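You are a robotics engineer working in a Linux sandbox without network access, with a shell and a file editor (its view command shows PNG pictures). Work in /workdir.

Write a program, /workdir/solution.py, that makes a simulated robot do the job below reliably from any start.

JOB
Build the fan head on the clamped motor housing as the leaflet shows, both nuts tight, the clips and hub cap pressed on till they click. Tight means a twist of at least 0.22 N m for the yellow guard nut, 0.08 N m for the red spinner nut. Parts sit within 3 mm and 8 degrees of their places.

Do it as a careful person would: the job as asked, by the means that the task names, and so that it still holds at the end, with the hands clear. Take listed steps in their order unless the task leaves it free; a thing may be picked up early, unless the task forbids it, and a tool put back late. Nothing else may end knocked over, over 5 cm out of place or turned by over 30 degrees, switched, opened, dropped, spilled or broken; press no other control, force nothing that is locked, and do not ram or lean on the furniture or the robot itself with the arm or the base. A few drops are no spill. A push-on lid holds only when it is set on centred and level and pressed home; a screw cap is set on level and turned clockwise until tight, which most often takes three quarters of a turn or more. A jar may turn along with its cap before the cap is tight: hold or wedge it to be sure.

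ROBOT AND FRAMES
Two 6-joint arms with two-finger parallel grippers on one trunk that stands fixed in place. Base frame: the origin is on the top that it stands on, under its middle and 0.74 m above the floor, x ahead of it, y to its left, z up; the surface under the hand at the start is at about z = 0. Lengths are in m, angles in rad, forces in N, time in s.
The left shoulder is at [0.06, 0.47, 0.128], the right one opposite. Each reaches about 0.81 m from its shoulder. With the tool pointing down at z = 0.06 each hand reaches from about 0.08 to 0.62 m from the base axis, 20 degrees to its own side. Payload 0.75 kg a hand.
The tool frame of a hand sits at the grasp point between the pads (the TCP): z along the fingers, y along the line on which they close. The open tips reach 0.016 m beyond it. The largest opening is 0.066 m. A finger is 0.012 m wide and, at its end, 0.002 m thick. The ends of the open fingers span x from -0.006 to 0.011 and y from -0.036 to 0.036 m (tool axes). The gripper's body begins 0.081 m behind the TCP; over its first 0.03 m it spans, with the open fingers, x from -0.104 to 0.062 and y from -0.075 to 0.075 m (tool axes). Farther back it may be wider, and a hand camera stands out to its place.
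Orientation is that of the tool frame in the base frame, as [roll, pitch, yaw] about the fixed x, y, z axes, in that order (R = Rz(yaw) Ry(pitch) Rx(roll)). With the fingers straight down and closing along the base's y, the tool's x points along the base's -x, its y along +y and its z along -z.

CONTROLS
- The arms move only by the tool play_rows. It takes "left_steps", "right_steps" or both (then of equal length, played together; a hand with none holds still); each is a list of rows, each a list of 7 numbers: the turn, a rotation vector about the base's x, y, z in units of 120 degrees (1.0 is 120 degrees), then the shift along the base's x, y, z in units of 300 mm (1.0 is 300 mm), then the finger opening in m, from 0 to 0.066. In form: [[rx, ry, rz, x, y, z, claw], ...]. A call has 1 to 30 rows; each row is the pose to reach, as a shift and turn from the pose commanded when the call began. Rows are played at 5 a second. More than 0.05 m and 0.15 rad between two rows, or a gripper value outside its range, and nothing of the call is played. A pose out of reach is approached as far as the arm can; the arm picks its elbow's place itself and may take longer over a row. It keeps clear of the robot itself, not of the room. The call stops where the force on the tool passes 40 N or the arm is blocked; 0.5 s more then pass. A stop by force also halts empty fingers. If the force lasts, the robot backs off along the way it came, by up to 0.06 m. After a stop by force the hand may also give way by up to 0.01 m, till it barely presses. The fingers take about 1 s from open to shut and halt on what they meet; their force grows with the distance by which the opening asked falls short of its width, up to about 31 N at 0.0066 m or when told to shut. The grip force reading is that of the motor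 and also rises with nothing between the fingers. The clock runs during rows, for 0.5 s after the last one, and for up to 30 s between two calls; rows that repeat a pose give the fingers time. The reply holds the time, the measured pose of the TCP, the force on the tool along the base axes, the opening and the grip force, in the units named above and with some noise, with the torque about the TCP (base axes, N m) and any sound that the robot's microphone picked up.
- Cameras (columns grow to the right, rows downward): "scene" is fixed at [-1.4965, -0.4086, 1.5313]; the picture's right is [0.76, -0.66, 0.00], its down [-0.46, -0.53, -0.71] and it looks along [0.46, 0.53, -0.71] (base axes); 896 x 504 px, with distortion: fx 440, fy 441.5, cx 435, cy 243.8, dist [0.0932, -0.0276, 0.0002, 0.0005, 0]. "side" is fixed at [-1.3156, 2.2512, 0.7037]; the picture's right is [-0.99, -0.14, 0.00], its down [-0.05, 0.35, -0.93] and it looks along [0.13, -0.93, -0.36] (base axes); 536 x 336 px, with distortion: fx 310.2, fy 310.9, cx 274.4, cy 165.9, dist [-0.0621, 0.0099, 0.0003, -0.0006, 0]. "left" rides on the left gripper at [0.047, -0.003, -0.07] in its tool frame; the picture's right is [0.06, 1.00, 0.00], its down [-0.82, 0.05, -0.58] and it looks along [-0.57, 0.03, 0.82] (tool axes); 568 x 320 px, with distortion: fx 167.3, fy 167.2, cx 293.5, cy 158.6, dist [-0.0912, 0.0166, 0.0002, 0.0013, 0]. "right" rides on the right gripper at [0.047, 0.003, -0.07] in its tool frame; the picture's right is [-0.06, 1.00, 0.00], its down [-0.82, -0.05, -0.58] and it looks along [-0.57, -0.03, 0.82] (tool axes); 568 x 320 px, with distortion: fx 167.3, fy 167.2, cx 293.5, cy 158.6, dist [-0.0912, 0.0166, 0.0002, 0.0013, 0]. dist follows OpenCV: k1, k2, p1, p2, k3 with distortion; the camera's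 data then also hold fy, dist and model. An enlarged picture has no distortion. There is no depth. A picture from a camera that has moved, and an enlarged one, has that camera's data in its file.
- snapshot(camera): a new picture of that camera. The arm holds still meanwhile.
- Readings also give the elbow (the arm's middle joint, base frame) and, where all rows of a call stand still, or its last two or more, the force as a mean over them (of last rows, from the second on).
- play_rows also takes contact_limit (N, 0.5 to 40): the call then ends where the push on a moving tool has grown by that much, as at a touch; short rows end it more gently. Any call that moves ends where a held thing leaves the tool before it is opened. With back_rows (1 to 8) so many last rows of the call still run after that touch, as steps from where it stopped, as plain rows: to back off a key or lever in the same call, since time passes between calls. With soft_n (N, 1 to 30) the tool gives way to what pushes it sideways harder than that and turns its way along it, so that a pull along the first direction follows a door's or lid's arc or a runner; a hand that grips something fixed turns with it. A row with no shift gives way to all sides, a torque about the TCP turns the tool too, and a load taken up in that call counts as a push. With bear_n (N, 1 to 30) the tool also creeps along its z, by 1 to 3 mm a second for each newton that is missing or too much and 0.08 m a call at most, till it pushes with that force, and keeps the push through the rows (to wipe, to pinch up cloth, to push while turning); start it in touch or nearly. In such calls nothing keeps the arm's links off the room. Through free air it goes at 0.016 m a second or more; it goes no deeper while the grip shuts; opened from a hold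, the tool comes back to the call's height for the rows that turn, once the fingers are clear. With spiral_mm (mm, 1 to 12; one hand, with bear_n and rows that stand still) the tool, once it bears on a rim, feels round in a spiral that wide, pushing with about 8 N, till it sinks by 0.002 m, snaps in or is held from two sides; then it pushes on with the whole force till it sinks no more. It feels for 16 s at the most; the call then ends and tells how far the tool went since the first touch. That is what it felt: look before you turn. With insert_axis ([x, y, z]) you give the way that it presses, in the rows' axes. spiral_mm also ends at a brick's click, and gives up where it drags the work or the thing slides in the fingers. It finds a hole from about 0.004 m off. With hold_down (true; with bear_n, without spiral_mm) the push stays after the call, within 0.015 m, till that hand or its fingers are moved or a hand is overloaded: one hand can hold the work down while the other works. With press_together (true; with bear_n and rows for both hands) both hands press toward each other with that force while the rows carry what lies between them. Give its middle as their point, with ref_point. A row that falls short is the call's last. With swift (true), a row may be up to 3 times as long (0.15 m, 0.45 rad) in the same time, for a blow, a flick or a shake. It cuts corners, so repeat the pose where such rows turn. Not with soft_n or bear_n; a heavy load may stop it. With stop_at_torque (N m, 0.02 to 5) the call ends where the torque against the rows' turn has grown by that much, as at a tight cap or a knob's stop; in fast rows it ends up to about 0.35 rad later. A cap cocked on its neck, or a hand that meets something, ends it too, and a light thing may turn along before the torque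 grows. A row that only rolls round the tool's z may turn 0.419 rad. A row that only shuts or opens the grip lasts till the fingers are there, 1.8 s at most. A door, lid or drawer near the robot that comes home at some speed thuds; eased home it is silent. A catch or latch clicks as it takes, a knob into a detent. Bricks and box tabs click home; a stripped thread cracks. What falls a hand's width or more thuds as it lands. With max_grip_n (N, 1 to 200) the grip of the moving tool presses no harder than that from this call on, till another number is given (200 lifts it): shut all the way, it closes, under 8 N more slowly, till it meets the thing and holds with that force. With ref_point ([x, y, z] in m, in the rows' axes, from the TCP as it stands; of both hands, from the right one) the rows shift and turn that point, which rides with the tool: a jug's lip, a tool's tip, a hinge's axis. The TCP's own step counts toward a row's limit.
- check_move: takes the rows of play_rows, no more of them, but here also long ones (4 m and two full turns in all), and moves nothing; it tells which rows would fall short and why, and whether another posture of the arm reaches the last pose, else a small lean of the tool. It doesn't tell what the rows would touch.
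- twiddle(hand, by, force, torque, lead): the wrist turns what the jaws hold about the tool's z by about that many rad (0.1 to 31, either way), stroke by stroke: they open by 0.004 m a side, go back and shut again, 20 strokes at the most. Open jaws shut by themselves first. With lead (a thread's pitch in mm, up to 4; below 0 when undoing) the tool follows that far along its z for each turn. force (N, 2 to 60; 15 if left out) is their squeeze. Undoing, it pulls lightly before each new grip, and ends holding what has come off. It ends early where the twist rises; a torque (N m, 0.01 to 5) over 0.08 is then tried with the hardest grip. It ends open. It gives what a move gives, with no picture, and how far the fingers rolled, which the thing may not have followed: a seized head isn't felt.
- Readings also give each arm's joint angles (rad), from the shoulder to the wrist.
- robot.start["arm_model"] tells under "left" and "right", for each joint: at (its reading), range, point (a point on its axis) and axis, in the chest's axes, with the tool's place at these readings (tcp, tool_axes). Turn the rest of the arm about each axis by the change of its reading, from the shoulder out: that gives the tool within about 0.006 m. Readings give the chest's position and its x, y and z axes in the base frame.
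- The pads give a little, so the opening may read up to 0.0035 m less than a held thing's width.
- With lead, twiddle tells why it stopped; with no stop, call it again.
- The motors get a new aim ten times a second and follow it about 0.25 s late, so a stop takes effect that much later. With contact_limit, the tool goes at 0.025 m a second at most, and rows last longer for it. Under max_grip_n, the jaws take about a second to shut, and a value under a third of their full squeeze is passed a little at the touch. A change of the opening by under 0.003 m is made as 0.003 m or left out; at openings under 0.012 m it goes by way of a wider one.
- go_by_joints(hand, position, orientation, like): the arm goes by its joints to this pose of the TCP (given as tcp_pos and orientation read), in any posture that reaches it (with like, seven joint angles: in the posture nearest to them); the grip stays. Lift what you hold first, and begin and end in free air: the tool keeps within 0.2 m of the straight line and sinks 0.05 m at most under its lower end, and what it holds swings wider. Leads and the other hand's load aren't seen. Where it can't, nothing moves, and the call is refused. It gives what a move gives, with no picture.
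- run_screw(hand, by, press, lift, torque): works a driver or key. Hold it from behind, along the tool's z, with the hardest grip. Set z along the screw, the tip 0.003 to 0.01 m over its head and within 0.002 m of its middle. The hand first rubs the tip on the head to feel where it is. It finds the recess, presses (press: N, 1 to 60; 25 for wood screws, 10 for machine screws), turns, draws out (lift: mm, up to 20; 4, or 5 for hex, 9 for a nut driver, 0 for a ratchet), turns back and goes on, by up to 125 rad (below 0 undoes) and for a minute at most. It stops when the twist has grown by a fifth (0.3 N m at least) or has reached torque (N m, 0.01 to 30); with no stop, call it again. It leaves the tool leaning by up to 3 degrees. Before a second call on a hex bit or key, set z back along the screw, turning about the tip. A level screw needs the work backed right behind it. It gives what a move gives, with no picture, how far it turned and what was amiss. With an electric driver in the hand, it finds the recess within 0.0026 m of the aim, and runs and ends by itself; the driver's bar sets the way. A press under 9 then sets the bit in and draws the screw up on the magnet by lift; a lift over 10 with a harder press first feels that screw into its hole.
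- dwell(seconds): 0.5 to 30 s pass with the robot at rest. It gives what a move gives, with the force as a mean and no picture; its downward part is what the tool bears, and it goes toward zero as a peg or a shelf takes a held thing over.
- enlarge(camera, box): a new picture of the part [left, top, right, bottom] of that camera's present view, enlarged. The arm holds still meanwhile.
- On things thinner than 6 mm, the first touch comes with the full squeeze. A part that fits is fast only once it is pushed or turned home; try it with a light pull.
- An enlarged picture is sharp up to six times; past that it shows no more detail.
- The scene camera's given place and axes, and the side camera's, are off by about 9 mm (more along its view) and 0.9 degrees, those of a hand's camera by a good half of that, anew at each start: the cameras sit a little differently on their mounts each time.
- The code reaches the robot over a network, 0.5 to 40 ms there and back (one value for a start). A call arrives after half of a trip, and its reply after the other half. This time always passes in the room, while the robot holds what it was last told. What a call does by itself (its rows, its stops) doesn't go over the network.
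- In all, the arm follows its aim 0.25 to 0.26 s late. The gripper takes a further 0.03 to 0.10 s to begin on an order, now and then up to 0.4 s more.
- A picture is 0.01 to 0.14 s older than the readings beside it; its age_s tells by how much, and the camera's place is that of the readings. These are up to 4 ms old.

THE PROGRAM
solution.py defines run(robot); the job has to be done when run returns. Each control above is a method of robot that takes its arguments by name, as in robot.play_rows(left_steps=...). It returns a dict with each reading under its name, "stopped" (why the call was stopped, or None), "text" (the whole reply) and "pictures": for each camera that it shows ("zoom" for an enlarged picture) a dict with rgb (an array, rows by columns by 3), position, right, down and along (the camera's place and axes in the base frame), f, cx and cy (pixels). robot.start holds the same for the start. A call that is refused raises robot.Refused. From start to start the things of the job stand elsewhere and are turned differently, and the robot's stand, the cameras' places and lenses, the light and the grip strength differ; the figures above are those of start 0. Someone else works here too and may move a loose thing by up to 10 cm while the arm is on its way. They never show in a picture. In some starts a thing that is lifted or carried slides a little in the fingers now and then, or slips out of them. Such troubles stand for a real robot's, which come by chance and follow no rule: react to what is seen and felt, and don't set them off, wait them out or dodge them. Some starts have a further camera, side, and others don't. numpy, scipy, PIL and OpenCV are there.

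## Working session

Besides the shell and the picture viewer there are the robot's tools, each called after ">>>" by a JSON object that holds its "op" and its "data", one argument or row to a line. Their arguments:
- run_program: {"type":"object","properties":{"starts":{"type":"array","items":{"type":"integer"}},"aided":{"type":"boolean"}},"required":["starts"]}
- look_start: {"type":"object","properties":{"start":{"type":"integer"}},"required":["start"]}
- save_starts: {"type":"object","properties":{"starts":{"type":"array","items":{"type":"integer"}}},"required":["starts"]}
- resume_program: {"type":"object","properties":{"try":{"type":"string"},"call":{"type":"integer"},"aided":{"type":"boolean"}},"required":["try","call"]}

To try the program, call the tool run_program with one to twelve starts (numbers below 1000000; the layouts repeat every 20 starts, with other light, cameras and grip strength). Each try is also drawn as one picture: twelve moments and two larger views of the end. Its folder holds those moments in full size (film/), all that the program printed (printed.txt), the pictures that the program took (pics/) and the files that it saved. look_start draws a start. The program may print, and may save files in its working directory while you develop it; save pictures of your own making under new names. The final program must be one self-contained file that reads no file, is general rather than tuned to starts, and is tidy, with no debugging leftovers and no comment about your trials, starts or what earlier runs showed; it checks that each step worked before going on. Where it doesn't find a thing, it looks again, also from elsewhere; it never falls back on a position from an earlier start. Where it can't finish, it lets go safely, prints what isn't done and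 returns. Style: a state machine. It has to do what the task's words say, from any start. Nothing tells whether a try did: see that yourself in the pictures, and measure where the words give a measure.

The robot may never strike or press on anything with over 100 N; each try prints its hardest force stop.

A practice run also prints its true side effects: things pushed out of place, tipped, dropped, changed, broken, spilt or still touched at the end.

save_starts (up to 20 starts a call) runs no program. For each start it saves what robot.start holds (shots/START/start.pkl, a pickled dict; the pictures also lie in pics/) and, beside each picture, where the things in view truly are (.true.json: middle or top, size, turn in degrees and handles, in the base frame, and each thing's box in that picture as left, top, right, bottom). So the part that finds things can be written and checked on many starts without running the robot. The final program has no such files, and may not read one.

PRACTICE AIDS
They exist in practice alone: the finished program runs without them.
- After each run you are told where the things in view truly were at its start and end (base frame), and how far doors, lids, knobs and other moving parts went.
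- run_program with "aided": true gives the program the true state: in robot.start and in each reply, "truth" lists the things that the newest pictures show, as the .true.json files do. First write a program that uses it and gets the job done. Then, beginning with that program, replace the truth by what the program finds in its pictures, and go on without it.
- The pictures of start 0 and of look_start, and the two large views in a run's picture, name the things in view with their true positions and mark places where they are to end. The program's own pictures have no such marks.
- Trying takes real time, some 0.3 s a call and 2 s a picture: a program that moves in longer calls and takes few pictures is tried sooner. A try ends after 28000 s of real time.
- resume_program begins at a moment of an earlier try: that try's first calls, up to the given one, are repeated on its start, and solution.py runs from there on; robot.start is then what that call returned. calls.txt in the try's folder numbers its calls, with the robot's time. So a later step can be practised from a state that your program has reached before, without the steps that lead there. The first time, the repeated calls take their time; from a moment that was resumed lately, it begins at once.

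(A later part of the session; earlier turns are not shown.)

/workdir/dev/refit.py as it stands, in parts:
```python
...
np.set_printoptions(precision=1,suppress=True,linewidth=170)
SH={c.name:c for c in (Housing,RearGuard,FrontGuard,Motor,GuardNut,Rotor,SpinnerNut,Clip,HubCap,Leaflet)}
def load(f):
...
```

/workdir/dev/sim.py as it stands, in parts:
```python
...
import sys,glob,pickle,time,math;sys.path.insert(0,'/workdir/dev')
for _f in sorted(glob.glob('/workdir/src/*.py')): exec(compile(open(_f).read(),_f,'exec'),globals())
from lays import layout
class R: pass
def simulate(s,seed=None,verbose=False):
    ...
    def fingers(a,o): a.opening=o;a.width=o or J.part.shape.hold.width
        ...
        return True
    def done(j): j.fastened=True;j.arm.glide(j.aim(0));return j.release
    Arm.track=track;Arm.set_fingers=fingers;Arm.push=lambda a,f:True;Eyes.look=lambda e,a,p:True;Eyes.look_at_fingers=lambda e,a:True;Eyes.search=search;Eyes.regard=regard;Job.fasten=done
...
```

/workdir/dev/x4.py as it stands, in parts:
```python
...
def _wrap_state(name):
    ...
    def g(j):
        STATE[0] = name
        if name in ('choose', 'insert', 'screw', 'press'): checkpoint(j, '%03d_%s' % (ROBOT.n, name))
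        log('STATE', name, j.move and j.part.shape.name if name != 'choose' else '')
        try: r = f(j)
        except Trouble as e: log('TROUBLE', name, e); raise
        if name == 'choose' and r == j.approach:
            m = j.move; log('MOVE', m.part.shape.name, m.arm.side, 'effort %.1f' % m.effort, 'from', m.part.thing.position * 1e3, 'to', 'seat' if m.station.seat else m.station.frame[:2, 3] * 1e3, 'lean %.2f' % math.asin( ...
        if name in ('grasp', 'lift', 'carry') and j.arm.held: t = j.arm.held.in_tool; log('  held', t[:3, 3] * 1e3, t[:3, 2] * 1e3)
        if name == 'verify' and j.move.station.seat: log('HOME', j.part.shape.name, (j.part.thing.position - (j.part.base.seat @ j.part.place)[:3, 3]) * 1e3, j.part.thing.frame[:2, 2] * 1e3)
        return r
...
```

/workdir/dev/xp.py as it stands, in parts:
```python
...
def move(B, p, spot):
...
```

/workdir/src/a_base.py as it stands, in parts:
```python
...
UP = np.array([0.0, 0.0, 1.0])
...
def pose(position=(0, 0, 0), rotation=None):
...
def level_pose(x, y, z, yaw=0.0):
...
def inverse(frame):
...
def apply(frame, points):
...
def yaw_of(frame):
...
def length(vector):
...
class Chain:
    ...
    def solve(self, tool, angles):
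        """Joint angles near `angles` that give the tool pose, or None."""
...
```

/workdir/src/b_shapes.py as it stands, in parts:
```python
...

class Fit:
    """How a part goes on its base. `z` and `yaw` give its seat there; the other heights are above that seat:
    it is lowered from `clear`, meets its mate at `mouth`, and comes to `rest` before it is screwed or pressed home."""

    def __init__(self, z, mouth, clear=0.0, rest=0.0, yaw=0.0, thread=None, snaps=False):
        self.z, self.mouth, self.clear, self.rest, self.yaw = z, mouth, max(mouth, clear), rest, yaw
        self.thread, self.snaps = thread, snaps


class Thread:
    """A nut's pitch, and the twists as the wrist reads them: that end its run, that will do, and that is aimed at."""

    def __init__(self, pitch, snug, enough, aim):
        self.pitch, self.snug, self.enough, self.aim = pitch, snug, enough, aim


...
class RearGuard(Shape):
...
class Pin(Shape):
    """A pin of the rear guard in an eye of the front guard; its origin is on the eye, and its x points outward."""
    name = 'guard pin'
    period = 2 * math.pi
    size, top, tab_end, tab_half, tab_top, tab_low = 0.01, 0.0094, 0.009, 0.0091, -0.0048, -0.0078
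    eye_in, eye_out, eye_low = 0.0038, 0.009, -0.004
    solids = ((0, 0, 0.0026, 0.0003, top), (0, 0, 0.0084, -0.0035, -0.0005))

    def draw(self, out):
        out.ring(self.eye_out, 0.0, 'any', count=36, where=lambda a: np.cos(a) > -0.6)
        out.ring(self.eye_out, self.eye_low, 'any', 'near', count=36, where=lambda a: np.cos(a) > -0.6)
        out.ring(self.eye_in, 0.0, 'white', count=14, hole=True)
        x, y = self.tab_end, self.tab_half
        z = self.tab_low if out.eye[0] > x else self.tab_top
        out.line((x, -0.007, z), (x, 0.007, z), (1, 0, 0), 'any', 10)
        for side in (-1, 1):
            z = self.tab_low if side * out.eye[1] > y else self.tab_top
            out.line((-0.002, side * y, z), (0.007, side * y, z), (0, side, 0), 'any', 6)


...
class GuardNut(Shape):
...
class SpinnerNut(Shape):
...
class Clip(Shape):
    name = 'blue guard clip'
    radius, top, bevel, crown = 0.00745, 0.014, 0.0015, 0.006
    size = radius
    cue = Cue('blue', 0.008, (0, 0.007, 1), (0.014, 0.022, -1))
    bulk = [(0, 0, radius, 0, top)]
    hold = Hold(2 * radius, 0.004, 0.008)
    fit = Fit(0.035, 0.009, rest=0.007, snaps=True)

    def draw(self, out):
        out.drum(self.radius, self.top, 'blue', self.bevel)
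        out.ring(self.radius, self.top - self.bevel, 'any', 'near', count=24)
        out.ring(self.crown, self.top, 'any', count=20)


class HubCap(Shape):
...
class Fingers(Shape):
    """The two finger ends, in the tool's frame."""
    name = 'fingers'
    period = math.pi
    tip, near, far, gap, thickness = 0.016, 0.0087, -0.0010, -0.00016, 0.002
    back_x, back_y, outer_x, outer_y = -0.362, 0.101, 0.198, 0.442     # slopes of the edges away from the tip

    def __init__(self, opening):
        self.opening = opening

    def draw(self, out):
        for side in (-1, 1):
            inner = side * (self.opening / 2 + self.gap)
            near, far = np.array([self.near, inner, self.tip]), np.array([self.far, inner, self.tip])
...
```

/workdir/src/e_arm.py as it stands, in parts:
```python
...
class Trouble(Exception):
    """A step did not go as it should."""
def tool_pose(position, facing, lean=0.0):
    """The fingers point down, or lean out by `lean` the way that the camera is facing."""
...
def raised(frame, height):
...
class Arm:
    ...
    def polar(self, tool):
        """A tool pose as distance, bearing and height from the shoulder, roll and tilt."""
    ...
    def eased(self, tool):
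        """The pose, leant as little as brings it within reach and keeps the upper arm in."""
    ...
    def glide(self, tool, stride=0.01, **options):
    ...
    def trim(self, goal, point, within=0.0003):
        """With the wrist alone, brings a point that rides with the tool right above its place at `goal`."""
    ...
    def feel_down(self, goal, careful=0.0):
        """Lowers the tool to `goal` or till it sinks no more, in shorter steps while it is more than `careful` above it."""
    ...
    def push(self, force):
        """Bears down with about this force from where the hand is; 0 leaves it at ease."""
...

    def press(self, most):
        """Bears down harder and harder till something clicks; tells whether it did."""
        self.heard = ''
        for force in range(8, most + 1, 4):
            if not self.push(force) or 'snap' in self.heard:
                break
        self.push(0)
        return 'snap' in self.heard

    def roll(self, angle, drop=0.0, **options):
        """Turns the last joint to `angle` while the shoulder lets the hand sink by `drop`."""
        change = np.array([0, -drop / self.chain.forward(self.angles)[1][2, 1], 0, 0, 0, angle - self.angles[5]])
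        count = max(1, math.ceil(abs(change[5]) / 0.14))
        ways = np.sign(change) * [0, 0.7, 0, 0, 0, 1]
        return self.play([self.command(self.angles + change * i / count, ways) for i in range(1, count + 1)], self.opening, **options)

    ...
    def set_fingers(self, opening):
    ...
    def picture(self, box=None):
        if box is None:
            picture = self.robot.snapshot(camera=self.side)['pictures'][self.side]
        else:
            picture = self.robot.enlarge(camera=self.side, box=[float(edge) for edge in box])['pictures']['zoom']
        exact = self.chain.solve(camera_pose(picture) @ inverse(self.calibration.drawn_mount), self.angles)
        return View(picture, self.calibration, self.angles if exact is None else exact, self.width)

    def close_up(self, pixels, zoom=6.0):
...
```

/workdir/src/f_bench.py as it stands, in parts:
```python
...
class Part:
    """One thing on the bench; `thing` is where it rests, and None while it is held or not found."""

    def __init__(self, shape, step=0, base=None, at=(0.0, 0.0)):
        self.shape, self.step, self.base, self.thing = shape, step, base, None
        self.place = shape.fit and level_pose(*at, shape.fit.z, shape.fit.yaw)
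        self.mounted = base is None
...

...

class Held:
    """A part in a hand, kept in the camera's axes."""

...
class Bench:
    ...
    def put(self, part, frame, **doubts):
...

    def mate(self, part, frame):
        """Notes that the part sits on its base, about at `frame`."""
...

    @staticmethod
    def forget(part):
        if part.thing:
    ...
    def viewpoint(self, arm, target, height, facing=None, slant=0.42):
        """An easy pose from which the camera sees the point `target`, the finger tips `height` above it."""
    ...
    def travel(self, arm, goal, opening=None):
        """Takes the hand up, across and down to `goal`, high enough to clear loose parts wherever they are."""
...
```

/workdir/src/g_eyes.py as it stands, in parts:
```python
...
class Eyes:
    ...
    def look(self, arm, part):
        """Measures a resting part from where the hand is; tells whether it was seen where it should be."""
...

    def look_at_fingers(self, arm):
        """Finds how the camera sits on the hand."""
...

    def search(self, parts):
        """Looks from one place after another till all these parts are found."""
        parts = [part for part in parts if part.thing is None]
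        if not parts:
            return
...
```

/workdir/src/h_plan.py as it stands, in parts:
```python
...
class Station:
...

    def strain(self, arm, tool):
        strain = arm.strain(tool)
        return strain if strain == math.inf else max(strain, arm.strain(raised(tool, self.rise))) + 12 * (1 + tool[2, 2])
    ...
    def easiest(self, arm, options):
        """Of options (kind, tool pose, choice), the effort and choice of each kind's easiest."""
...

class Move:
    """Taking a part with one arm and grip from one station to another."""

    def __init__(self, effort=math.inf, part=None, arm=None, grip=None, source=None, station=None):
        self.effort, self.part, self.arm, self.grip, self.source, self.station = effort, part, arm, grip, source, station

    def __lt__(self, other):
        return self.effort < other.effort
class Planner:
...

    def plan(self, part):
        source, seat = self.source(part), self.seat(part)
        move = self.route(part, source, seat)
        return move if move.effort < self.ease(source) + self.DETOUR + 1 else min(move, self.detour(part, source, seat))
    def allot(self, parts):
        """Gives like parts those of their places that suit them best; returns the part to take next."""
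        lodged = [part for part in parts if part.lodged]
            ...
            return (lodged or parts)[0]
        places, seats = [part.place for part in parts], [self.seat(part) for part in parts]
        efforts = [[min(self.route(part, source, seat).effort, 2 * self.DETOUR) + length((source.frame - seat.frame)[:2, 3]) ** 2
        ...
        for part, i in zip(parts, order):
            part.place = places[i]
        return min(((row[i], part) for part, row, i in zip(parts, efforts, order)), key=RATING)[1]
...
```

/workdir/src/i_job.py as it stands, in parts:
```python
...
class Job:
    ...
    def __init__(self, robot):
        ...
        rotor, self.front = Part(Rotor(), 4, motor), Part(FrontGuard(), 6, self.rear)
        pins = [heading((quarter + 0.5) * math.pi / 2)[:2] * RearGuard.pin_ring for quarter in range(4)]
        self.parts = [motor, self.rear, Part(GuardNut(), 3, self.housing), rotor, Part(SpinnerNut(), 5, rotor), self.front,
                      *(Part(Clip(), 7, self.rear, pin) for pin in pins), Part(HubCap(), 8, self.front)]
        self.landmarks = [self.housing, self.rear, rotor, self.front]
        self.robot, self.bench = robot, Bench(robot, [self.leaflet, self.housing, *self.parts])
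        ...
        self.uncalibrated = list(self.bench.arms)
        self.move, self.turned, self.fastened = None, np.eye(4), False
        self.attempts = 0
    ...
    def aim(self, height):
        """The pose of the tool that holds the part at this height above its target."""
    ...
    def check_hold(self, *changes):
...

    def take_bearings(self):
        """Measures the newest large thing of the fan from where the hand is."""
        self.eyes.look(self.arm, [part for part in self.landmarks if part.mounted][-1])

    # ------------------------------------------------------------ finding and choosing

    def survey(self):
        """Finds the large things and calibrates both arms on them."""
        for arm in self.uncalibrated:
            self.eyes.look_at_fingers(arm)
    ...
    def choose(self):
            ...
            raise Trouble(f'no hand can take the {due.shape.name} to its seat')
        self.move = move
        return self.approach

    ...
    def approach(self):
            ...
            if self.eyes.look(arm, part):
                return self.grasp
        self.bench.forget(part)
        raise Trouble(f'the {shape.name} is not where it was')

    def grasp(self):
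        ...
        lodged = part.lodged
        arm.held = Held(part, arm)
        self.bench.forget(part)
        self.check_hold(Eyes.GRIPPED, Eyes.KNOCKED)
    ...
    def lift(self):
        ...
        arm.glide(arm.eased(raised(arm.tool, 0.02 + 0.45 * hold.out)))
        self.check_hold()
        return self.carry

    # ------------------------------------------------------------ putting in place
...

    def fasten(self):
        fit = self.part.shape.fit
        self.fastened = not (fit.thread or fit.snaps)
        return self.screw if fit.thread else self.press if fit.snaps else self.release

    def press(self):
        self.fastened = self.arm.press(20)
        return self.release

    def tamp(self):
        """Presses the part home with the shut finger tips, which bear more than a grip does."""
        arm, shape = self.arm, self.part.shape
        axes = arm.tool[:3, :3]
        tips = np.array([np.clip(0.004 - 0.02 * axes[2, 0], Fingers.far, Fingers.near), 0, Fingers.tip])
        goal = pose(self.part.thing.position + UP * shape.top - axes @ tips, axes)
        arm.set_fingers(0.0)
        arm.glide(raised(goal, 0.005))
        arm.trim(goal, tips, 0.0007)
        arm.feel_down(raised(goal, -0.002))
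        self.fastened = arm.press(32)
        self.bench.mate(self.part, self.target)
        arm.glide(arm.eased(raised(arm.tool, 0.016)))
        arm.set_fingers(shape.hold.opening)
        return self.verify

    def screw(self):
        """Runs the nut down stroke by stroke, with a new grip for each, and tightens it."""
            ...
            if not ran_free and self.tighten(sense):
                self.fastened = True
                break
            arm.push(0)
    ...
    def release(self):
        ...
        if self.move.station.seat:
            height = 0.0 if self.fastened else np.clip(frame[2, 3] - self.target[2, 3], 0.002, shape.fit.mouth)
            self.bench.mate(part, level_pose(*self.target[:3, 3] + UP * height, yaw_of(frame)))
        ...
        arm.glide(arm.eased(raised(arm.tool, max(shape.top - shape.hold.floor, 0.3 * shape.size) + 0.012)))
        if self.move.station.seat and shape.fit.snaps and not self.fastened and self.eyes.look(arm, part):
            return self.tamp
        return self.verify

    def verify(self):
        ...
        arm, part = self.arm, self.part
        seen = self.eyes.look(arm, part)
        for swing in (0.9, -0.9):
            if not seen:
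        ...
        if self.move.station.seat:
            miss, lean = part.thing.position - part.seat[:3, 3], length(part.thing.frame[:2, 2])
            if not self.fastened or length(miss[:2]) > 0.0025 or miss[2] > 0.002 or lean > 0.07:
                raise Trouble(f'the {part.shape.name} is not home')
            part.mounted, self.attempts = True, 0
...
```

```bash
cd /workdir; python3 - <<'E'
def edit(p,*pairs):
    p='/workdir/src/'+p;s=open(p).read()
    for a,b in pairs:
        assert s.count(a)==1,(p,a,s.count(a));s=s.replace(a,b)
    open(p,'w').write(s)
open('/workdir/dev/ed.py','w').write('''def edit(p,*pairs):
    p='/workdir/src/'+p;s=open(p).read()
    for a,b in pairs:
        assert s.count(a)==1,(p,a,s.count(a));s=s.replace(a,b)
    open(p,'w').write(s)
def between(p,a,b):
    s=open('/workdir/src/'+p).read();i=s.index(a);return s[i:s.index(b,i)]
''')
def between(p,a,b):
    s=open('/workdir/src/'+p).read();i=s.index(a);return s[i:s.index(b,i)]
edit('b_shapes.py',
(between('b_shapes.py','class Fit:','class Thread'),'''class Fit:
    """How a part goes on its base. `z`, `out` and `yaw` give its seat there, to within `play`. The other heights are
    above that seat: it is lowered from `clear`, meets its mate at `mouth`, and comes to `rest` before it is fastened."""

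    def __init__(self, z, mouth, clear=0.0, rest=0.0, out=0.0, yaw=0.0, play=0.0007, thread=None, snaps=False):
        self.z, self.out, self.yaw, self.play = z, out, yaw, play
        self.mouth, self.clear, self.rest = mouth, max(mouth, clear), rest
        self.thread, self.snaps = thread, snaps


'''),
("    solids = ((0, 0, 0.0026, 0.0003, top), (0, 0, 0.0084, -0.0035, -0.0005))\n","    solids = ((0, 0, 0.0026, 0.0003, top), (0, 0, 0.0084, -0.0035, -0.0005))\n    fit = Fit(0.035, 0.0, out=RearGuard.pin_ring, play=0.0018)\n"),
("fit = Fit(0.035, 0.009, rest=0.007, snaps=True)","fit = Fit(0.0, 0.009, rest=0.007, play=0.0018, snaps=True)"))
edit('e_arm.py',
(between('e_arm.py','    def press(self, most)','    def roll('),'''    def press(self, forces, floor):
        """Bears down harder and harder till something clicks or the tool is down at `floor`; tells whether it clicked."""
        for force in forces:
            if 'snap' in self.heard or self.tool[2, 3] < floor or not self.push(force):
                break
        self.push(0)
        return 'snap' in self.heard

'''),
(between('e_arm.py','        if box is None:','        exact = self.chain.solve(camera_pose'),'''        if box is None:
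            reply = self.robot.snapshot(camera=self.side)
        else:
            reply = self.robot.enlarge(camera=self.side, box=[float(edge) for edge in box])
        picture = reply['pictures'][self.side if box is None else 'zoom']
        self.heard += str(reply.get('heard') or '')
'''))
edit('f_bench.py',
(between('f_bench.py','    def __init__(self, shape, step=0','class Held'),'''    def __init__(self, shape, step=0, base=None, bearing=0.0):
        self.shape, self.step, self.base, self.thing = shape, step, base, None
        self.place = shape.fit and level_pose(0, 0, 0, bearing) @ level_pose(shape.fit.out, 0, shape.fit.z, shape.fit.yaw)
        self.mounted, self.fastened = base is None, False
        self.last_seen = None

    @property
    def seat(self):
        """Where it is to end."""
        frame = self.thing.frame if self.mounted else self.base.seat @ self.place
        return level_pose(*frame[:3, 3], yaw_of(frame))

    def sits(self, height):
        """Whether it is on its mate, less than `height` above its seat."""
        offset = self.thing.position - self.seat[:3, 3]
        return length(offset[:2]) < 4 * self.shape.fit.play and -0.003 < offset[2] < height

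    @property
    def lodged(self):
        return self.sits(self.shape.fit.mouth)


'''),
(between('f_bench.py','    def mate(','    @staticmethod\n    def forget'),'''    def mate(self, part, frame, rise=0.0025, tilt=0.02):
        """Notes that the part sits on its base, about at `frame`."""
        base = part.base.thing
        self.put(part, inverse(base.frame) @ frame, base=base, shift=part.shape.fit.play, rise=rise, tilt=tilt, spin=0.04)

'''))
edit('g_eyes.py',
("    def look_at_fingers(",'''    def inspect(self, arm, part):
        """Looks at the part from where the hand is and, if need be, from two other sides."""
        target = part.thing.position + UP * part.shape.top
        for swing in (0.9, -0.9):
            if self.look(arm, part):
                return True
            self.bench.travel(arm, self.bench.viewpoint(arm, target, 0.06, arm.polar(pose(target))[1] + swing), arm.OPEN)
        return self.look(arm, part)

    def look_at_fingers('''),
(between('g_eyes.py','    def search(','        if not parts:'),'''    def search_seat(self, part):
        """Looks whether a part that was lost near its seat has stayed there."""
        seat, mouth = part.seat, part.shape.fit.mouth
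        if length((part.last_seen - seat[:3, 3])[:2]) < 0.03 + part.shape.hold.out and part.last_seen[2] > 0.06:
            arm = min(self.bench.arms, key=lambda arm: length(arm.tool[:3, 3] - seat[:3, 3]))
            self.bench.mate(part, raised(seat, mouth / 2), rise=mouth / 3, tilt=0.1)
            if not self.inspect(arm, part):
                self.bench.forget(part)
                part.last_seen = part.last_seen * [1, 1, 0]

    def search(self, parts):
        """Looks from one place after another till all these parts are found."""
        for part in parts:
            if part.thing is None and part.last_seen is not None and part.base and part.base.thing:
                self.search_seat(part)
        parts = [part for part in parts if part.thing is None]
'''))
edit('h_plan.py',
("    def strain(self, arm, tool):\n",'''    def touches(self):
        """Poses of the tool, in the part's frame, with the finger tips on its top."""
        for lean in (0.0, 0.06, 0.12, 0.2):
            tool = tool_pose((0, 0, 0), 0.0, lean)
            tool[:3, 3] = UP * self.shape.top - apply(tool, (Fingers.middle - 0.02 * tool[2, 0], 0, Fingers.tip))
            for facing in np.arange(self.FACINGS) * 2 * math.pi / self.FACINGS:
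                yield lean, level_pose(0, 0, 0, facing) @ tool

    def strain(self, arm, tool):
'''),
(between('h_plan.py','class Move:','    def __lt__'),'''class Move:
    """Taking a part with one arm and grip from one station to another; with no source, pushing it where it is."""

    def __init__(self, effort=math.inf, part=None, arm=None, grip=None, source=None, station=None):
        self.effort, self.part, self.arm, self.grip, self.source, self.station = effort, part, arm, grip, source, station

'''),
("    def plan(self, part):\n        source, seat = self.source(part), self.seat(part)\n",'''    def thrust(self, part, seat):
        """The most upright way to bear on the part."""
        options = [(lean, part.thing.frame @ touch, touch) for lean, touch in seat.touches()]
        return min((Move(effort + 30 * lean, part, arm, touch, None, seat) for arm in self.bench.arms
                    for lean, (effort, touch) in seat.easiest(arm, options).items()), default=Move())

    def plan(self, part):
        source, seat = self.source(part), self.seat(part)
        if part.shape.fit.snaps and part.sits(0.004):
            return self.thrust(part, seat)
'''),
("Gives like parts those of their places that suit them best","Gives like parts those of their bases that suit them best"),
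("places, seats = [part.place for part in parts]","bases, seats = [part.base for part in parts]"),
("part.place = places[i]","part.base = bases[i]"))
edit('b_shapes.py',("    back_x, back_y, outer_x","    middle = (near + far) / 2\n    back_x, back_y, outer_x"))
edit('i_job.py',
(between('i_job.py','        pins = [heading','        self.landmarks'),'''        self.pins = [Part(Pin(), 2, self.rear, (quarter + 0.5) * math.pi / 2) for quarter in range(4)]
        self.parts = [motor, self.rear, Part(GuardNut(), 3, self.housing), rotor, Part(SpinnerNut(), 5, rotor), self.front,
                      *(Part(Clip(), 7, pin) for pin in self.pins), Part(HubCap(), 8, self.front)]
'''),
("self.move, self.turned, self.fastened = None, np.eye(4), False","self.move, self.turned = None, np.eye(4)"),
(between('i_job.py','    def take_bearings','    # ------------------------------------------------------------ finding'),'''    def take_bearings(self):
        """Measures the newest large thing of the fan, or else the very pin, as the guards can turn a little."""
        base = self.part.base
        if base in self.pins:
            self.bench.mate(base, self.rear.seat @ base.place, rise=0.0006, tilt=0.005)
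            base.mounted = True
        self.eyes.look(self.arm, base if base in self.pins else [part for part in self.landmarks if part.mounted][-1])

'''),
("        self.move = move\n        return self.approach","        self.move, self.turned = move, np.eye(4)\n        return self.approach"),
("                return self.grasp\n","                return self.grasp if self.move.source else self.tamp\n"),
("        arm.held = Held(part, arm)\n","        arm.held, arm.heard, part.fastened = Held(part, arm), '', False\n"),
("        self.check_hold()\n        self.fastened = False\n","        self.check_hold()\n"),
(between('i_job.py','    def fasten(self)','    def screw(self)'),'''    def fasten(self):
        fit = self.part.shape.fit
        self.part.fastened = not (fit.thread or fit.snaps)
        return self.screw if fit.thread else self.press if fit.snaps else self.release

    def press(self):
        """Presses the part home as it is held, as long as it does not slide in the fingers."""
        self.part.fastened = self.arm.press((8, 12, 15, 18, 20, 22), self.aim(-0.002)[2, 3])
        return self.release

    def tamp(self):
        """Presses the part home with the finger tips, which bear more than a grip does."""
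        arm, part = self.arm, self.part
        goal = part.thing.frame @ self.move.grip
        arm.heard = ''
        arm.set_fingers(0.005)
        arm.glide(raised(goal, 0.005))
        arm.trim(goal, apply(inverse(self.move.grip), UP * part.shape.top), 0.0005)
        arm.feel_down(raised(goal, -0.002))
        part.fastened |= arm.press(range(12, 34, 3), goal[2, 3] - 0.008)
        self.bench.mate(part, part.seat)
        arm.glide(arm.eased(raised(arm.tool, 0.016)))
        arm.set_fingers(part.shape.hold.opening)
        return self.verify

'''),
("                self.fastened = True\n","                self.part.fastened = True\n"),
("height = 0.0 if self.fastened else","height = 0.0 if part.fastened else"),
("        if self.move.station.seat and shape.fit.snaps and not self.fastened and self.eyes.look(arm, part):\n            return self.tamp\n",""),
(between('i_job.py','        seen = self.eyes.look(arm, part)\n','            self.bench.forget(part)\n            raise Trouble(f\'the {part.shape.name} is not where it was left'),"        if not self.eyes.inspect(arm, part):\n"),
(between('i_job.py','            miss, lean =','                raise Trouble(f\'the {part.shape.name} is not home'),"            if not part.fastened or not part.sits(0.002) or length(part.thing.frame[:2, 2]) > 0.07:\n"))
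E
sed -i 's/^sys.path.*//' /dev/null; sed -i 's/def done(j): j.fastened=True/def done(j): j.part.fastened=True/' dev/sim.py; sed -i "s/'lean %.2f' % math.asin(m.grip\[2, 0\]))/'lean %.2f' % math.asin(m.grip[2, 0]), '' if m.source else 'TAMP')/" dev/x4.py; sed -i 's/SH={c.name:c for c in (Housing,/SH={c.name:c for c in (Pin,Housing,/' dev/refit.py; sh dev/mk.sh; sh dev/simall.sh
```

```text
0 motR2 nutrR6>(34,-28) cliR6>(38,-36) guagL0 nutyL0 rotL1 nutrR1 guawR1 cliR2 cliR2 cliR3 cliR3 capR0 | gap 1 ('lift', 'guard') cpu 9/2
1 motR2 nutrR7>(10,-12) guagL0 nutyL7>(38,28) nutyL1 rotL1 nutrR2 guawR0 cliR2 cliR2 cliR3 cliR6 capR2 | gap 5 ('lift', 'guard') cpu 8/1
2 motR3 nutrL8>(14,-0) cliR10>(10,-8) cliL6>(14,12) guagL0 nutyL7>(22,8) nutyR3 rotL2 nutrR2 guawR1 cliR2 cliL2 cliR2 cliL5 capR1 | gap 0 ('lift', 'motor') cpu 11/1
3 motL2 cliR7>(38,-28) guagL0 nutyL0 rotL1 nutrL8>(38,28) nutrL1 guawR1 cliR2 cliR2 cliR6 cliR8>(10,-8) cliL2 capR1 | gap 8 ('lift', 'guard') cpu 11/2
4 motR3 cliR6>(10,8) cliL6>(42,28) guagL0 nutyL0 rotL1 nutrR6>(10,-8) nutrL1 guawR1 cliL2 cliR2 cliL2 cliR2 capR1 | gap 10 ('carry', 'clip') cpu 12/2
5 motL2 cliL6>(38,28) guagL0 nutyL0 rotL1 nutrL8>(46,36) nutrL1 guawR1 cliR2 cliL2 cliR2 cliR5 capR0 | gap 3 ('lift', 'guard') cpu 9/2
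6 motL2 cliL6>(38,28) cliL7>(38,36) guagL0 nutyL0 rotL1 nutrR6>(10,-8) nutrL1 guawR1 cliL2 cliL2 cliR3 cliR3 capR2 | gap 5 ('lift', 'guard') cpu 11/2
7 motL3 cliR8>(34,-28) guagL0 nutyL1 rotL1 nutrR2 guawR1 cliR2 cliR2 cliR3 cliR5 capR0 | gap 10 ('carry', 'clip') cpu 8/2
8 motL3 guagL0 nutyL5>(14,-4) nutyR1 rotL2 nutrR2 guawR1 cliR2 cliR2 cliR4 cliR6 capR1 | gap 10 ('carry', 'clip') cpu 7/1
9 motL2 cliR7>(34,-28) cliR7>(38,-20) guagL0 nutyL0 rotL1 nutrR8>(42,-16) nutrR2 guawR2 cliR2 cliR2 cliR2 cliR3 capR0 | gap 10 ('carry', 'clip') cpu 10/2
10 motL4 cliL6>(42,36) guagL0 nutyL0 rotL1 nutrL2 guawR1 cliR2 cliL2 cliR2 cliR6 capR1 | gap 10 ('carry', 'clip') cpu 8/1
11 motR3 cliL6>(14,-0) guagL0 nutyL5>(14,-8) nutyR1 rotL2 nutrL12>(14,-16) nutrR2 guawR0 cliR2 cliR2 cliL3 cliL6 capR0 | gap 6 ('lift', 'guard') cpu 8/1
12 motR2 cliR7>(42,-36) guagL0 nutyL1 rotL1 nutrL3 guawR1 cliR2 cliR2 cliR3 cliL5 capR0 | gap 5 ('lift', 'guard') cpu 7/1
13 motR2 cliR7>(26,-20) guagL0 nutyL1 rotL1 nutrR2 guawR0 cliR2 cliR2 cliR2 cliR2 capR0 | gap 10 ('carry', 'clip') cpu 9/1
14 motL5 nutyL6>(14,-8) guagL0 nutyR1 rotL2 nutrR2 guawR1 cliR2 cliR2 cliR4 cliR6 capR0 | gap -0 ('lift', 'guard') cpu 7/1
15 motL3 guagL0 nutyL0 rotL1 nutrR7>(14,-4) nutrL2 guawR1 cliR2 cliR3 cliL5 cliL5 capR1 | gap 10 ('carry', 'clip') cpu 8/2
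16 motL2 cliL7>(38,36) cliL7>(10,12) guagL0 nutyL0 rotL1 nutrR6 guawR0 cliL2 cliL2 cliR2 cliR3 capR0 | gap 6 ('lift', 'nut') cpu 10/2
17 motR2 guagL0 nutyL5>(10,8) nutyR0 rotL2 nutrR2 guawR1 cliR2 cliR2 cliR2 cliR3 capR1 | gap 9 ('lift', 'clip') cpu 10/1
18 motL2 cliL6>(10,12) cliR6>(42,-36) guagL0 nutyL1 rotL1 nutrR6>(10,-8) nutrL1 guawR2 cliR2 cliL2 cliR2 cliR6>(10,-8) cliL2 capR1 | gap 10 ('carry', 'clip') cpu 14/2
19 motR3 cliR6>(42,-36) guagL0 nutyL0 rotL1 nutrR7>(10,12) nutrL2 guawR1 cliR2 cliL2 cliR2 cliL5 capR1 | gap 10 ('carry', 'clip') cpu 10/2sed: couldn't edit /dev/null: not a regular file
```

>>> {"op": "run_program", "data": {
  "starts": [60,61,62,63,64,65,66,67,68,69]
}}

```text
start 60: the program ran to its end; ended at 1034 s after 575 calls; force stops 0; side effects: none; picture: runs/036_start60/film.png
truly, at the start (base frame, m): fan motor middle [0.172, 0.04, 0.039], turned -120.0 degrees; grey rear guard middle [0.197, 0.201, 0.022], turned -83.0 degrees; teal rotor middle [0.411, 0.19, 0.01], turned -17.0 degrees; white front guard middle [0.16, -0.195, 0.026], turned -71.0 degrees; yellow guard nut middle [0.415, 0.37, 0.007], turned -16.0 degrees; red spinner nut middle [0.337, -0.046, 0.008], turned 29.0 degrees; teal hub cap middle [0.432, -0.279, 0.007], turned 96.0 degrees; blue guard clip middle [0.391, -0.005, 0.007], turned -27.0 degrees; blue guard clip middle [0.453, -0.337, 0.007], turned -107.0 degrees; blue guard clip middle [0.349, -0.168, 0.007], turned -59.0 degrees; blue guard clip middle [0.432, -0.156, 0.007], turned -179.0 degrees; leaflet middle [0.584, -0.14, 0.133], turned -90.0 degrees
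truly, at the end (base frame, m): fan motor middle [0.26, -0.021, 0.087], turned -94.0 degrees; grey rear guard middle [0.259, -0.019, 0.092], turned 0.0 degrees; teal rotor middle [0.258, -0.027, 0.106], turned -67.0 degrees; white front guard middle [0.225, -0.278, 0.026], turned -15.0 degrees; yellow guard nut middle [0.26, -0.02, 0.081], turned -94.0 degrees; red spinner nut middle [0.26, -0.021, 0.124], turned -57.0 degrees; teal hub cap middle [0.432, -0.279, 0.007], turned 96.0 degrees; blue guard clip middle [0.384, -0.36, 0.007], turned -88.0 degrees; blue guard clip middle [0.453, -0.337, 0.007], turned -107.0 degrees; blue guard clip middle [0.349, -0.168, 0.007], turned -59.0 degrees; blue guard clip middle [0.432, -0.156, 0.007], turned -179.0 degrees; leaflet middle [0.584, -0.14, 0.133], turned -90.0 degrees
insert: the white front guard does not go on
insert: the white front guard does not go on
insert: the white front guard does not go on
insert: the white front guard does not go on
Not mounted: white front guard, blue guard clip, blue guard clip, blue guard clip, blue guard clip, teal hub cap

start 61: the program ran to its end; ended at 294 s after 186 calls; force stops 0; side effects: none; picture: runs/036_start61/film.png
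truly, at the start (base frame, m): fan motor middle [0.221, -0.032, 0.039], turned 127.0 degrees; grey rear guard middle [0.24, 0.143, 0.022], turned -76.0 degrees; teal rotor middle [0.569, 0.231, 0.01], turned -126.0 degrees; white front guard middle [0.359, -0.245, 0.026], turned -91.0 degrees; yellow guard nut middle [0.181, 0.32, 0.007], turned -59.0 degrees; red spinner nut middle [0.401, -0.033, 0.008], turned -134.0 degrees; teal hub cap middle [0.205, -0.397, 0.007], turned -150.0 degrees; blue guard clip middle [0.216, -0.16, 0.007], turned 131.0 degrees; blue guard clip middle [0.453, -0.113, 0.007], turned 19.0 degrees; blue guard clip middle [0.495, -0.226, 0.007], turned -46.0 degrees; blue guard clip middle [0.336, -0.436, 0.007], turned -74.0 degrees; leaflet middle [0.634, -0.14, 0.133], turned -90.0 degrees
truly, at the end (base frame, m): fan motor middle [0.31, -0.02, 0.087], turned 90.0 degrees; grey rear guard middle [0.24, 0.143, 0.022], turned -76.0 degrees; teal rotor middle [0.569, 0.231, 0.01], turned -126.0 degrees; white front guard middle [0.359, -0.245, 0.026], turned -91.0 degrees; yellow guard nut middle [0.181, 0.32, 0.007], turned -59.0 degrees; red spinner nut middle [0.401, -0.033, 0.008], turned -134.0 degrees; teal hub cap middle [0.205, -0.397, 0.007], turned -150.0 degrees; blue guard clip middle [0.216, -0.16, 0.007], turned 131.0 degrees; blue guard clip middle [0.453, -0.113, 0.007], turned 19.0 degrees; blue guard clip middle [0.495, -0.226, 0.007], turned -46.0 degrees; blue guard clip middle [0.336, -0.436, 0.007], turned -74.0 degrees; leaflet middle [0.634, -0.14, 0.133], turned -90.0 degrees
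grasp: the fingers did not get down to the red spinner nut
grasp: the fingers did not get down to the red spinner nut
grasp: the fingers did not get down to the red spinner nut
grasp: the fingers did not get down to the red spinner nut
grasp: the fingers did not get down to the red spinner nut
grasp: the fingers did not get down to the red spinner nut
grasp: the fingers did not get down to the red spinner nut
grasp: the fingers did not get down to the red spinner nut
Not mounted: grey rear guard, yellow guard nut, teal rotor, red spinner nut, white front guard, blue guard clip, blue guard clip, blue guard clip, blue guard clip, teal hub cap

start 62: the program ran to its end; ended at 1168 s after 690 calls; force stops 7, the hardest at 40 N; side effects: none; picture: runs/036_start62/film.png
truly, at the start (base frame, m): fan motor middle [0.288, 0.03, 0.039], turned -92.0 degrees; grey rear guard middle [0.325, 0.212, 0.022], turned -80.0 degrees; teal rotor middle [0.568, 0.205, 0.01], turned -68.0 degrees; white front guard middle [0.24, -0.183, 0.026], turned -105.0 degrees; yellow guard nut middle [0.383, 0.406, 0.007], turned 177.0 degrees; red spinner nut middle [0.475, 0.024, 0.008], turned 63.0 degrees; teal hub cap middle [0.249, -0.384, 0.007], turned 146.0 degrees; blue guard clip middle [0.27, 0.071, 0.007], turned 153.0 degrees; blue guard clip middle [0.375, -0.337, 0.007], turned -163.0 degrees; blue guard clip middle [0.441, -0.107, 0.007], turned 149.0 degrees; blue guard clip middle [0.37, -0.442, 0.007], turned 129.0 degrees; leaflet middle [0.631, -0.196, 0.133], turned -88.0 degrees
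truly, at the end (base frame, m): fan motor middle [0.36, -0.021, 0.087], turned -94.0 degrees; grey rear guard middle [0.36, -0.02, 0.092], turned -89.0 degrees; teal rotor middle [0.353, -0.024, 0.106], turned -116.0 degrees; white front guard middle [0.359, -0.02, 0.127], turned -89.0 degrees; yellow guard nut middle [0.36, -0.02, 0.081], turned 90.0 degrees; red spinner nut middle [0.36, -0.021, 0.124], turned 12.0 degrees; teal hub cap middle [0.249, -0.384, 0.007], turned 146.0 degrees; blue guard clip middle [0.283, 0.055, 0.112], turned -112.0 degrees; blue guard clip middle [0.436, -0.095, 0.112], turned 158.0 degrees; blue guard clip middle [0.435, 0.056, 0.113], turned -137.0 degrees; blue guard clip middle [0.285, -0.097, 0.112], turned 175.0 degrees; leaflet middle [0.631, -0.196, 0.133], turned -88.0 degrees
verify: the blue guard clip is not home
verify: the blue guard clip is not home
verify: the blue guard clip is not home
verify: the blue guard clip is not home
verify: the blue guard clip is not home
verify: the blue guard clip is not home
verify: the blue guard clip is not home
verify: the blue guard clip is not home
verify: the blue guard clip is not home
Not mounted: blue guard clip, teal hub cap

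start 63: the program ran to its end; ended at 1035 s after 560 calls; force stops 0; side effects: none; picture: runs/036_start63/film.png
truly, at the start (base frame, m): fan motor middle [0.353, 0.388, 0.039], turned 150.0 degrees; grey rear guard middle [0.198, 0.183, 0.022], turned -85.0 degrees; teal rotor middle [0.416, 0.208, 0.01], turned -64.0 degrees; white front guard middle [0.213, -0.157, 0.026], turned 158.0 degrees; yellow guard nut middle [0.507, 0.358, 0.007], turned 177.0 degrees; red spinner nut middle [0.489, 0.03, 0.008], turned -97.0 degrees; teal hub cap middle [0.424, -0.381, 0.007], turned 108.0 degrees; blue guard clip middle [0.41, -0.084, 0.007], turned 87.0 degrees; blue guard clip middle [0.392, -0.161, 0.007], turned 151.0 degrees; blue guard clip middle [0.218, 0.048, 0.007], turned -102.0 degrees; blue guard clip middle [0.456, -0.129, 0.007], turned -9.0 degrees; leaflet middle [0.634, -0.09, 0.133], turned -90.0 degrees
truly, at the end (base frame, m): fan motor middle [0.31, 0.031, 0.087], turned 86.0 degrees; grey rear guard middle [0.309, 0.03, 0.092], turned -89.0 degrees; teal rotor middle [0.303, 0.03, 0.106], turned -133.0 degrees; white front guard middle [0.309, 0.029, 0.127], turned 91.0 degrees; yellow guard nut middle [0.31, 0.03, 0.081], turned 127.0 degrees; red spinner nut middle [0.31, 0.031, 0.124], turned -70.0 degrees; teal hub cap middle [0.309, 0.029, 0.148], turned 155.0 degrees; blue guard clip middle [0.384, 0.107, 0.112], turned 26.0 degrees; blue guard clip middle [0.386, -0.044, 0.112], turned 70.0 degrees; blue guard clip middle [0.235, -0.047, 0.112], turned 159.0 degrees; blue guard clip middle [0.233, 0.105, 0.112], turned 61.0 degrees
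approach: the red spinner nut is not where it was
verify: the blue guard clip is not home
approach: the blue guard clip is not where it was
The fan head is built.

start 64: the program ran to its end; ended at 1100 s after 626 calls; force stops 0; side effects: none; picture: runs/036_start64/film.png
truly, at the start (base frame, m): fan motor middle [0.462, -0.025, 0.039], turned 42.0 degrees; grey rear guard middle [0.214, 0.227, 0.022], turned -33.0 degrees; teal rotor middle [0.541, 0.232, 0.01], turned 170.0 degrees; white front guard middle [0.218, -0.223, 0.026], turned -162.0 degrees; yellow guard nut middle [0.436, 0.392, 0.007], turned -71.0 degrees; red spinner nut middle [0.448, -0.292, 0.008], turned 6.0 degrees; teal hub cap middle [0.489, -0.399, 0.007], turned 29.0 degrees; blue guard clip middle [0.189, 0.045, 0.007], turned 2.0 degrees; blue guard clip middle [0.298, -0.055, 0.007], turned 24.0 degrees; blue guard clip middle [0.416, 0.08, 0.007], turned -32.0 degrees; blue guard clip middle [0.36, -0.385, 0.007], turned -150.0 degrees; leaflet middle [0.634, -0.09, 0.133], turned -90.0 degrees
truly, at the end (base frame, m): fan motor middle [0.31, 0.03, 0.087], turned 86.0 degrees; grey rear guard middle [0.31, 0.03, 0.092], turned -90.0 degrees; teal rotor middle [0.314, 0.036, 0.106], turned 96.0 degrees; white front guard middle [0.309, 0.029, 0.127], turned 90.0 degrees; yellow guard nut middle [0.31, 0.03, 0.081], turned -121.0 degrees; teal hub cap middle [0.309, 0.029, 0.148], turned 74.0 degrees; blue guard clip middle [0.233, 0.105, 0.112], turned 70.0 degrees; blue guard clip middle [0.386, -0.045, 0.112], turned 72.0 degrees; blue guard clip middle [0.385, 0.106, 0.112], turned -110.0 degrees; blue guard clip middle [0.235, -0.046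, 0.112], turned -113.0 degrees
survey: the left camera did not see the housing and a guard well
verify: the blue guard clip is not home
approach: the blue guard clip is not where it was
verify: the blue guard clip is not home
verify: the blue guard clip is not home
The fan head is built.

start 65: the program ran to its end; ended at 890 s after 503 calls; force stops 0; side effects: none; picture: runs/036_start65/film.png
truly, at the start (base frame, m): fan motor middle [0.38, 0.286, 0.039], turned -108.0 degrees; grey rear guard middle [0.206, 0.245, 0.022], turned -71.0 degrees; teal rotor middle [0.536, 0.348, 0.01], turned -6.0 degrees; white front guard middle [0.329, -0.136, 0.026], turned -79.0 degrees; yellow guard nut middle [0.401, 0.183, 0.007], turned -46.0 degrees; red spinner nut middle [0.381, 0.023, 0.008], turned -96.0 degrees; teal hub cap middle [0.419, -0.382, 0.007], turned 97.0 degrees; blue guard clip middle [0.17, 0.016, 0.007], turned 135.0 degrees; blue guard clip middle [0.341, 0.041, 0.007], turned 23.0 degrees; blue guard clip middle [0.403, -0.322, 0.007], turned -4.0 degrees; leaflet middle [0.58, -0.06, 0.133], turned -89.0 degrees
truly, at the end (base frame, m): fan motor middle [0.26, 0.029, 0.087], turned -94.0 degrees; grey rear guard middle [0.259, 0.031, 0.092], turned 0.0 degrees; teal rotor middle [0.26, 0.022, 0.106], turned -56.0 degrees; white front guard middle [0.259, 0.03, 0.127], turned -90.0 degrees; yellow guard nut middle [0.26, 0.03, 0.081], turned -104.0 degrees; teal hub cap middle [0.259, 0.03, 0.148], turned 141.0 degrees; blue guard clip middle [0.335, 0.106, 0.112], turned 156.0 degrees; blue guard clip middle [0.184, -0.045, 0.112], turned -24.0 degrees
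The fan head is built.

start 66: the program ran to its end; ended at 1069 s after 604 calls; force stops 0; side effects: none; picture: runs/036_start66/film.png
truly, at the start (base frame, m): fan motor middle [0.388, 0.262, 0.039], turned 109.0 degrees; grey rear guard middle [0.178, 0.159, 0.022], turned 0.0 degrees; teal rotor middle [0.522, 0.259, 0.01], turned -150.0 degrees; white front guard middle [0.253, -0.174, 0.026], turned 68.0 degrees; yellow guard nut middle [0.49, 0.404, 0.007], turned -171.0 degrees; red spinner nut middle [0.458, -0.158, 0.008], turned -112.0 degrees; teal hub cap middle [0.248, -0.396, 0.007], turned -152.0 degrees; blue guard clip middle [0.435, -0.005, 0.007], turned 117.0 degrees; blue guard clip middle [0.474, 0.064, 0.007], turned -28.0 degrees; blue guard clip middle [0.389, 0.012, 0.007], turned -105.0 degrees; leaflet middle [0.636, -0.089, 0.133], turned -90.0 degrees
truly, at the end (base frame, m): fan motor middle [0.31, 0.031, 0.087], turned 86.0 degrees; grey rear guard middle [0.309, 0.029, 0.092], turned 0.0 degrees; teal rotor middle [0.306, 0.037, 0.106], turned 161.0 degrees; white front guard middle [0.309, 0.028, 0.127], turned 90.0 degrees; yellow guard nut middle [0.31, 0.03, 0.081], turned 133.0 degrees; teal hub cap middle [0.309, 0.028, 0.148], turned 117.0 degrees; blue guard clip middle [0.234, 0.105, 0.112], turned 113.0 degrees; blue guard clip middle [0.385, 0.105, 0.112], turned -113.0 degrees; blue guard clip middle [0.234, -0.046, 0.112], turned -4.0 degrees; blue guard clip middle [0.385, -0.047, 0.112], turned 157.0 degrees
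lift: the grey rear guard is not in the fingers
verify: the blue guard clip is not home
verify: the blue guard clip is not where it was left
The fan head is built.

start 67: the program ran to its end; ended at 863 s after 457 calls; force stops 0; side effects: none; picture: runs/036_start67/film.png
truly, at the start (base frame, m): fan motor middle [0.29, 0.359, 0.039], turned -180.0 degrees; grey rear guard middle [0.209, 0.167, 0.022], turned -54.0 degrees; teal rotor middle [0.457, 0.248, 0.01], turned -96.0 degrees; white front guard middle [0.132, -0.203, 0.026], turned 4.0 degrees; yellow guard nut middle [0.445, 0.392, 0.007], turned -98.0 degrees; red spinner nut middle [0.493, -0.095, 0.008], turned 39.0 degrees; teal hub cap middle [0.296, -0.428, 0.007], turned -153.0 degrees; blue guard clip middle [0.487, -0.275, 0.007], turned -97.0 degrees; blue guard clip middle [0.418, -0.332, 0.007], turned 162.0 degrees; blue guard clip middle [0.372, -0.184, 0.007], turned -31.0 degrees; leaflet middle [0.634, -0.14, 0.133], turned -90.0 degrees
truly, at the end (base frame, m): fan motor middle [0.31, -0.02, 0.087], turned -94.0 degrees; grey rear guard middle [0.309, -0.021, 0.092], turned -90.0 degrees; teal rotor middle [0.303, -0.022, 0.106], turned -123.0 degrees; white front guard middle [0.309, -0.02, 0.127], turned 90.0 degrees; yellow guard nut middle [0.31, -0.02, 0.081], turned -169.0 degrees; teal hub cap middle [0.309, -0.02, 0.148], turned -123.0 degrees; blue guard clip middle [0.385, -0.097, 0.112], turned 123.0 degrees; blue guard clip middle [0.234, 0.055, 0.112], turned 115.0 degrees; blue guard clip middle [0.385, 0.055, 0.112], turned -93.0 degrees; leaflet middle [0.634, -0.14, 0.133], turned -90.0 degrees
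The fan head is built.

start 68: the program ran to its end; ended at 925 s after 525 calls; force stops 0; side effects: none; picture: runs/036_start68/film.png
truly, at the start (base frame, m): fan motor middle [0.481, 0.32, 0.039], turned 31.0 degrees; grey rear guard middle [0.191, 0.078, 0.022], turned 159.0 degrees; teal rotor middle [0.554, 0.215, 0.01], turned 92.0 degrees; white front guard middle [0.282, -0.198, 0.026], turned -120.0 degrees; yellow guard nut middle [0.318, 0.33, 0.007], turned -160.0 degrees; red spinner nut middle [0.442, -0.374, 0.008], turned 125.0 degrees; teal hub cap middle [0.302, -0.368, 0.007], turned 86.0 degrees; blue guard clip middle [0.479, -0.415, 0.007], turned 85.0 degrees; blue guard clip middle [0.488, 0.016, 0.007], turned -146.0 degrees; blue guard clip middle [0.511, -0.263, 0.007], turned 44.0 degrees; blue guard clip middle [0.531, -0.446, 0.007], turned -147.0 degrees; leaflet middle [0.679, -0.174, 0.133], turned -92.0 degrees
truly, at the end (base frame, m): fan motor middle [0.36, -0.02, 0.087], turned -94.0 degrees; grey rear guard middle [0.36, -0.02, 0.092], turned -178.0 degrees; teal rotor middle [0.367, -0.018, 0.106], turned 53.0 degrees; white front guard middle [0.359, -0.02, 0.127], turned -88.0 degrees; yellow guard nut middle [0.36, -0.02, 0.081], turned 139.0 degrees; red spinner nut middle [0.36, -0.02, 0.124], turned 150.0 degrees; teal hub cap middle [0.359, -0.02, 0.148], turned 43.0 degrees; blue guard clip middle [0.286, -0.098, 0.112], turned 118.0 degrees; blue guard clip middle [0.282, 0.053, 0.112], turned -126.0 degrees; blue guard clip middle [0.434, 0.057, 0.112], turned 71.0 degrees; blue guard clip middle [0.438, -0.094, 0.112], turned -160.0 degrees; leaflet middle [0.679, -0.174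, 0.133], turned -92.0 degrees
verify: the blue guard clip is not home
approach: the blue guard clip is not where it was
verify: the blue guard clip is not home
The fan head is built.

start 69: the program ran to its end; ended at 969 s after 532 calls; force stops 1, the hardest at 40 N; side effects: none; picture: runs/036_start69/film.png
truly, at the start (base frame, m): fan motor middle [0.344, 0.05, 0.039], turned 173.0 degrees; grey rear guard middle [0.048, 0.168, 0.022], turned -179.0 degrees; teal rotor middle [0.473, 0.181, 0.01], turned -10.0 degrees; white front guard middle [0.159, -0.273, 0.026], turned -86.0 degrees; yellow guard nut middle [0.369, 0.422, 0.007], turned 76.0 degrees; red spinner nut middle [0.385, -0.054, 0.008], turned -4.0 degrees; teal hub cap middle [0.379, -0.373, 0.007], turned 162.0 degrees; blue guard clip middle [0.347, -0.1, 0.007], turned 98.0 degrees; blue guard clip middle [0.323, -0.136, 0.007], turned -11.0 degrees; blue guard clip middle [0.287, -0.137, 0.007], turned -120.0 degrees; blue guard clip middle [0.44, -0.272, 0.007], turned 82.0 degrees; leaflet middle [0.584, -0.14, 0.133], turned -90.0 degrees
truly, at the end (base frame, m): fan motor middle [0.26, -0.021, 0.087], turned 86.0 degrees; grey rear guard middle [0.259, -0.02, 0.092], turned -180.0 degrees; teal rotor middle [0.26, -0.028, 0.106], turned -54.0 degrees; white front guard middle [0.259, -0.021, 0.127], turned 0.0 degrees; yellow guard nut middle [0.26, -0.02, 0.081], turned 14.0 degrees; red spinner nut middle [0.26, -0.021, 0.124], turned 162.0 degrees; teal hub cap middle [0.259, -0.021, 0.148], turned -154.0 degrees; blue guard clip middle [0.335, 0.056, 0.112], turned 70.0 degrees; blue guard clip middle [0.335, -0.096, 0.112], turned 127.0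 degrees; leaflet middle [0.584, -0.14, 0.133], turned -90.0 degrees
verify: the blue guard clip is not home
The fan head is built.
```

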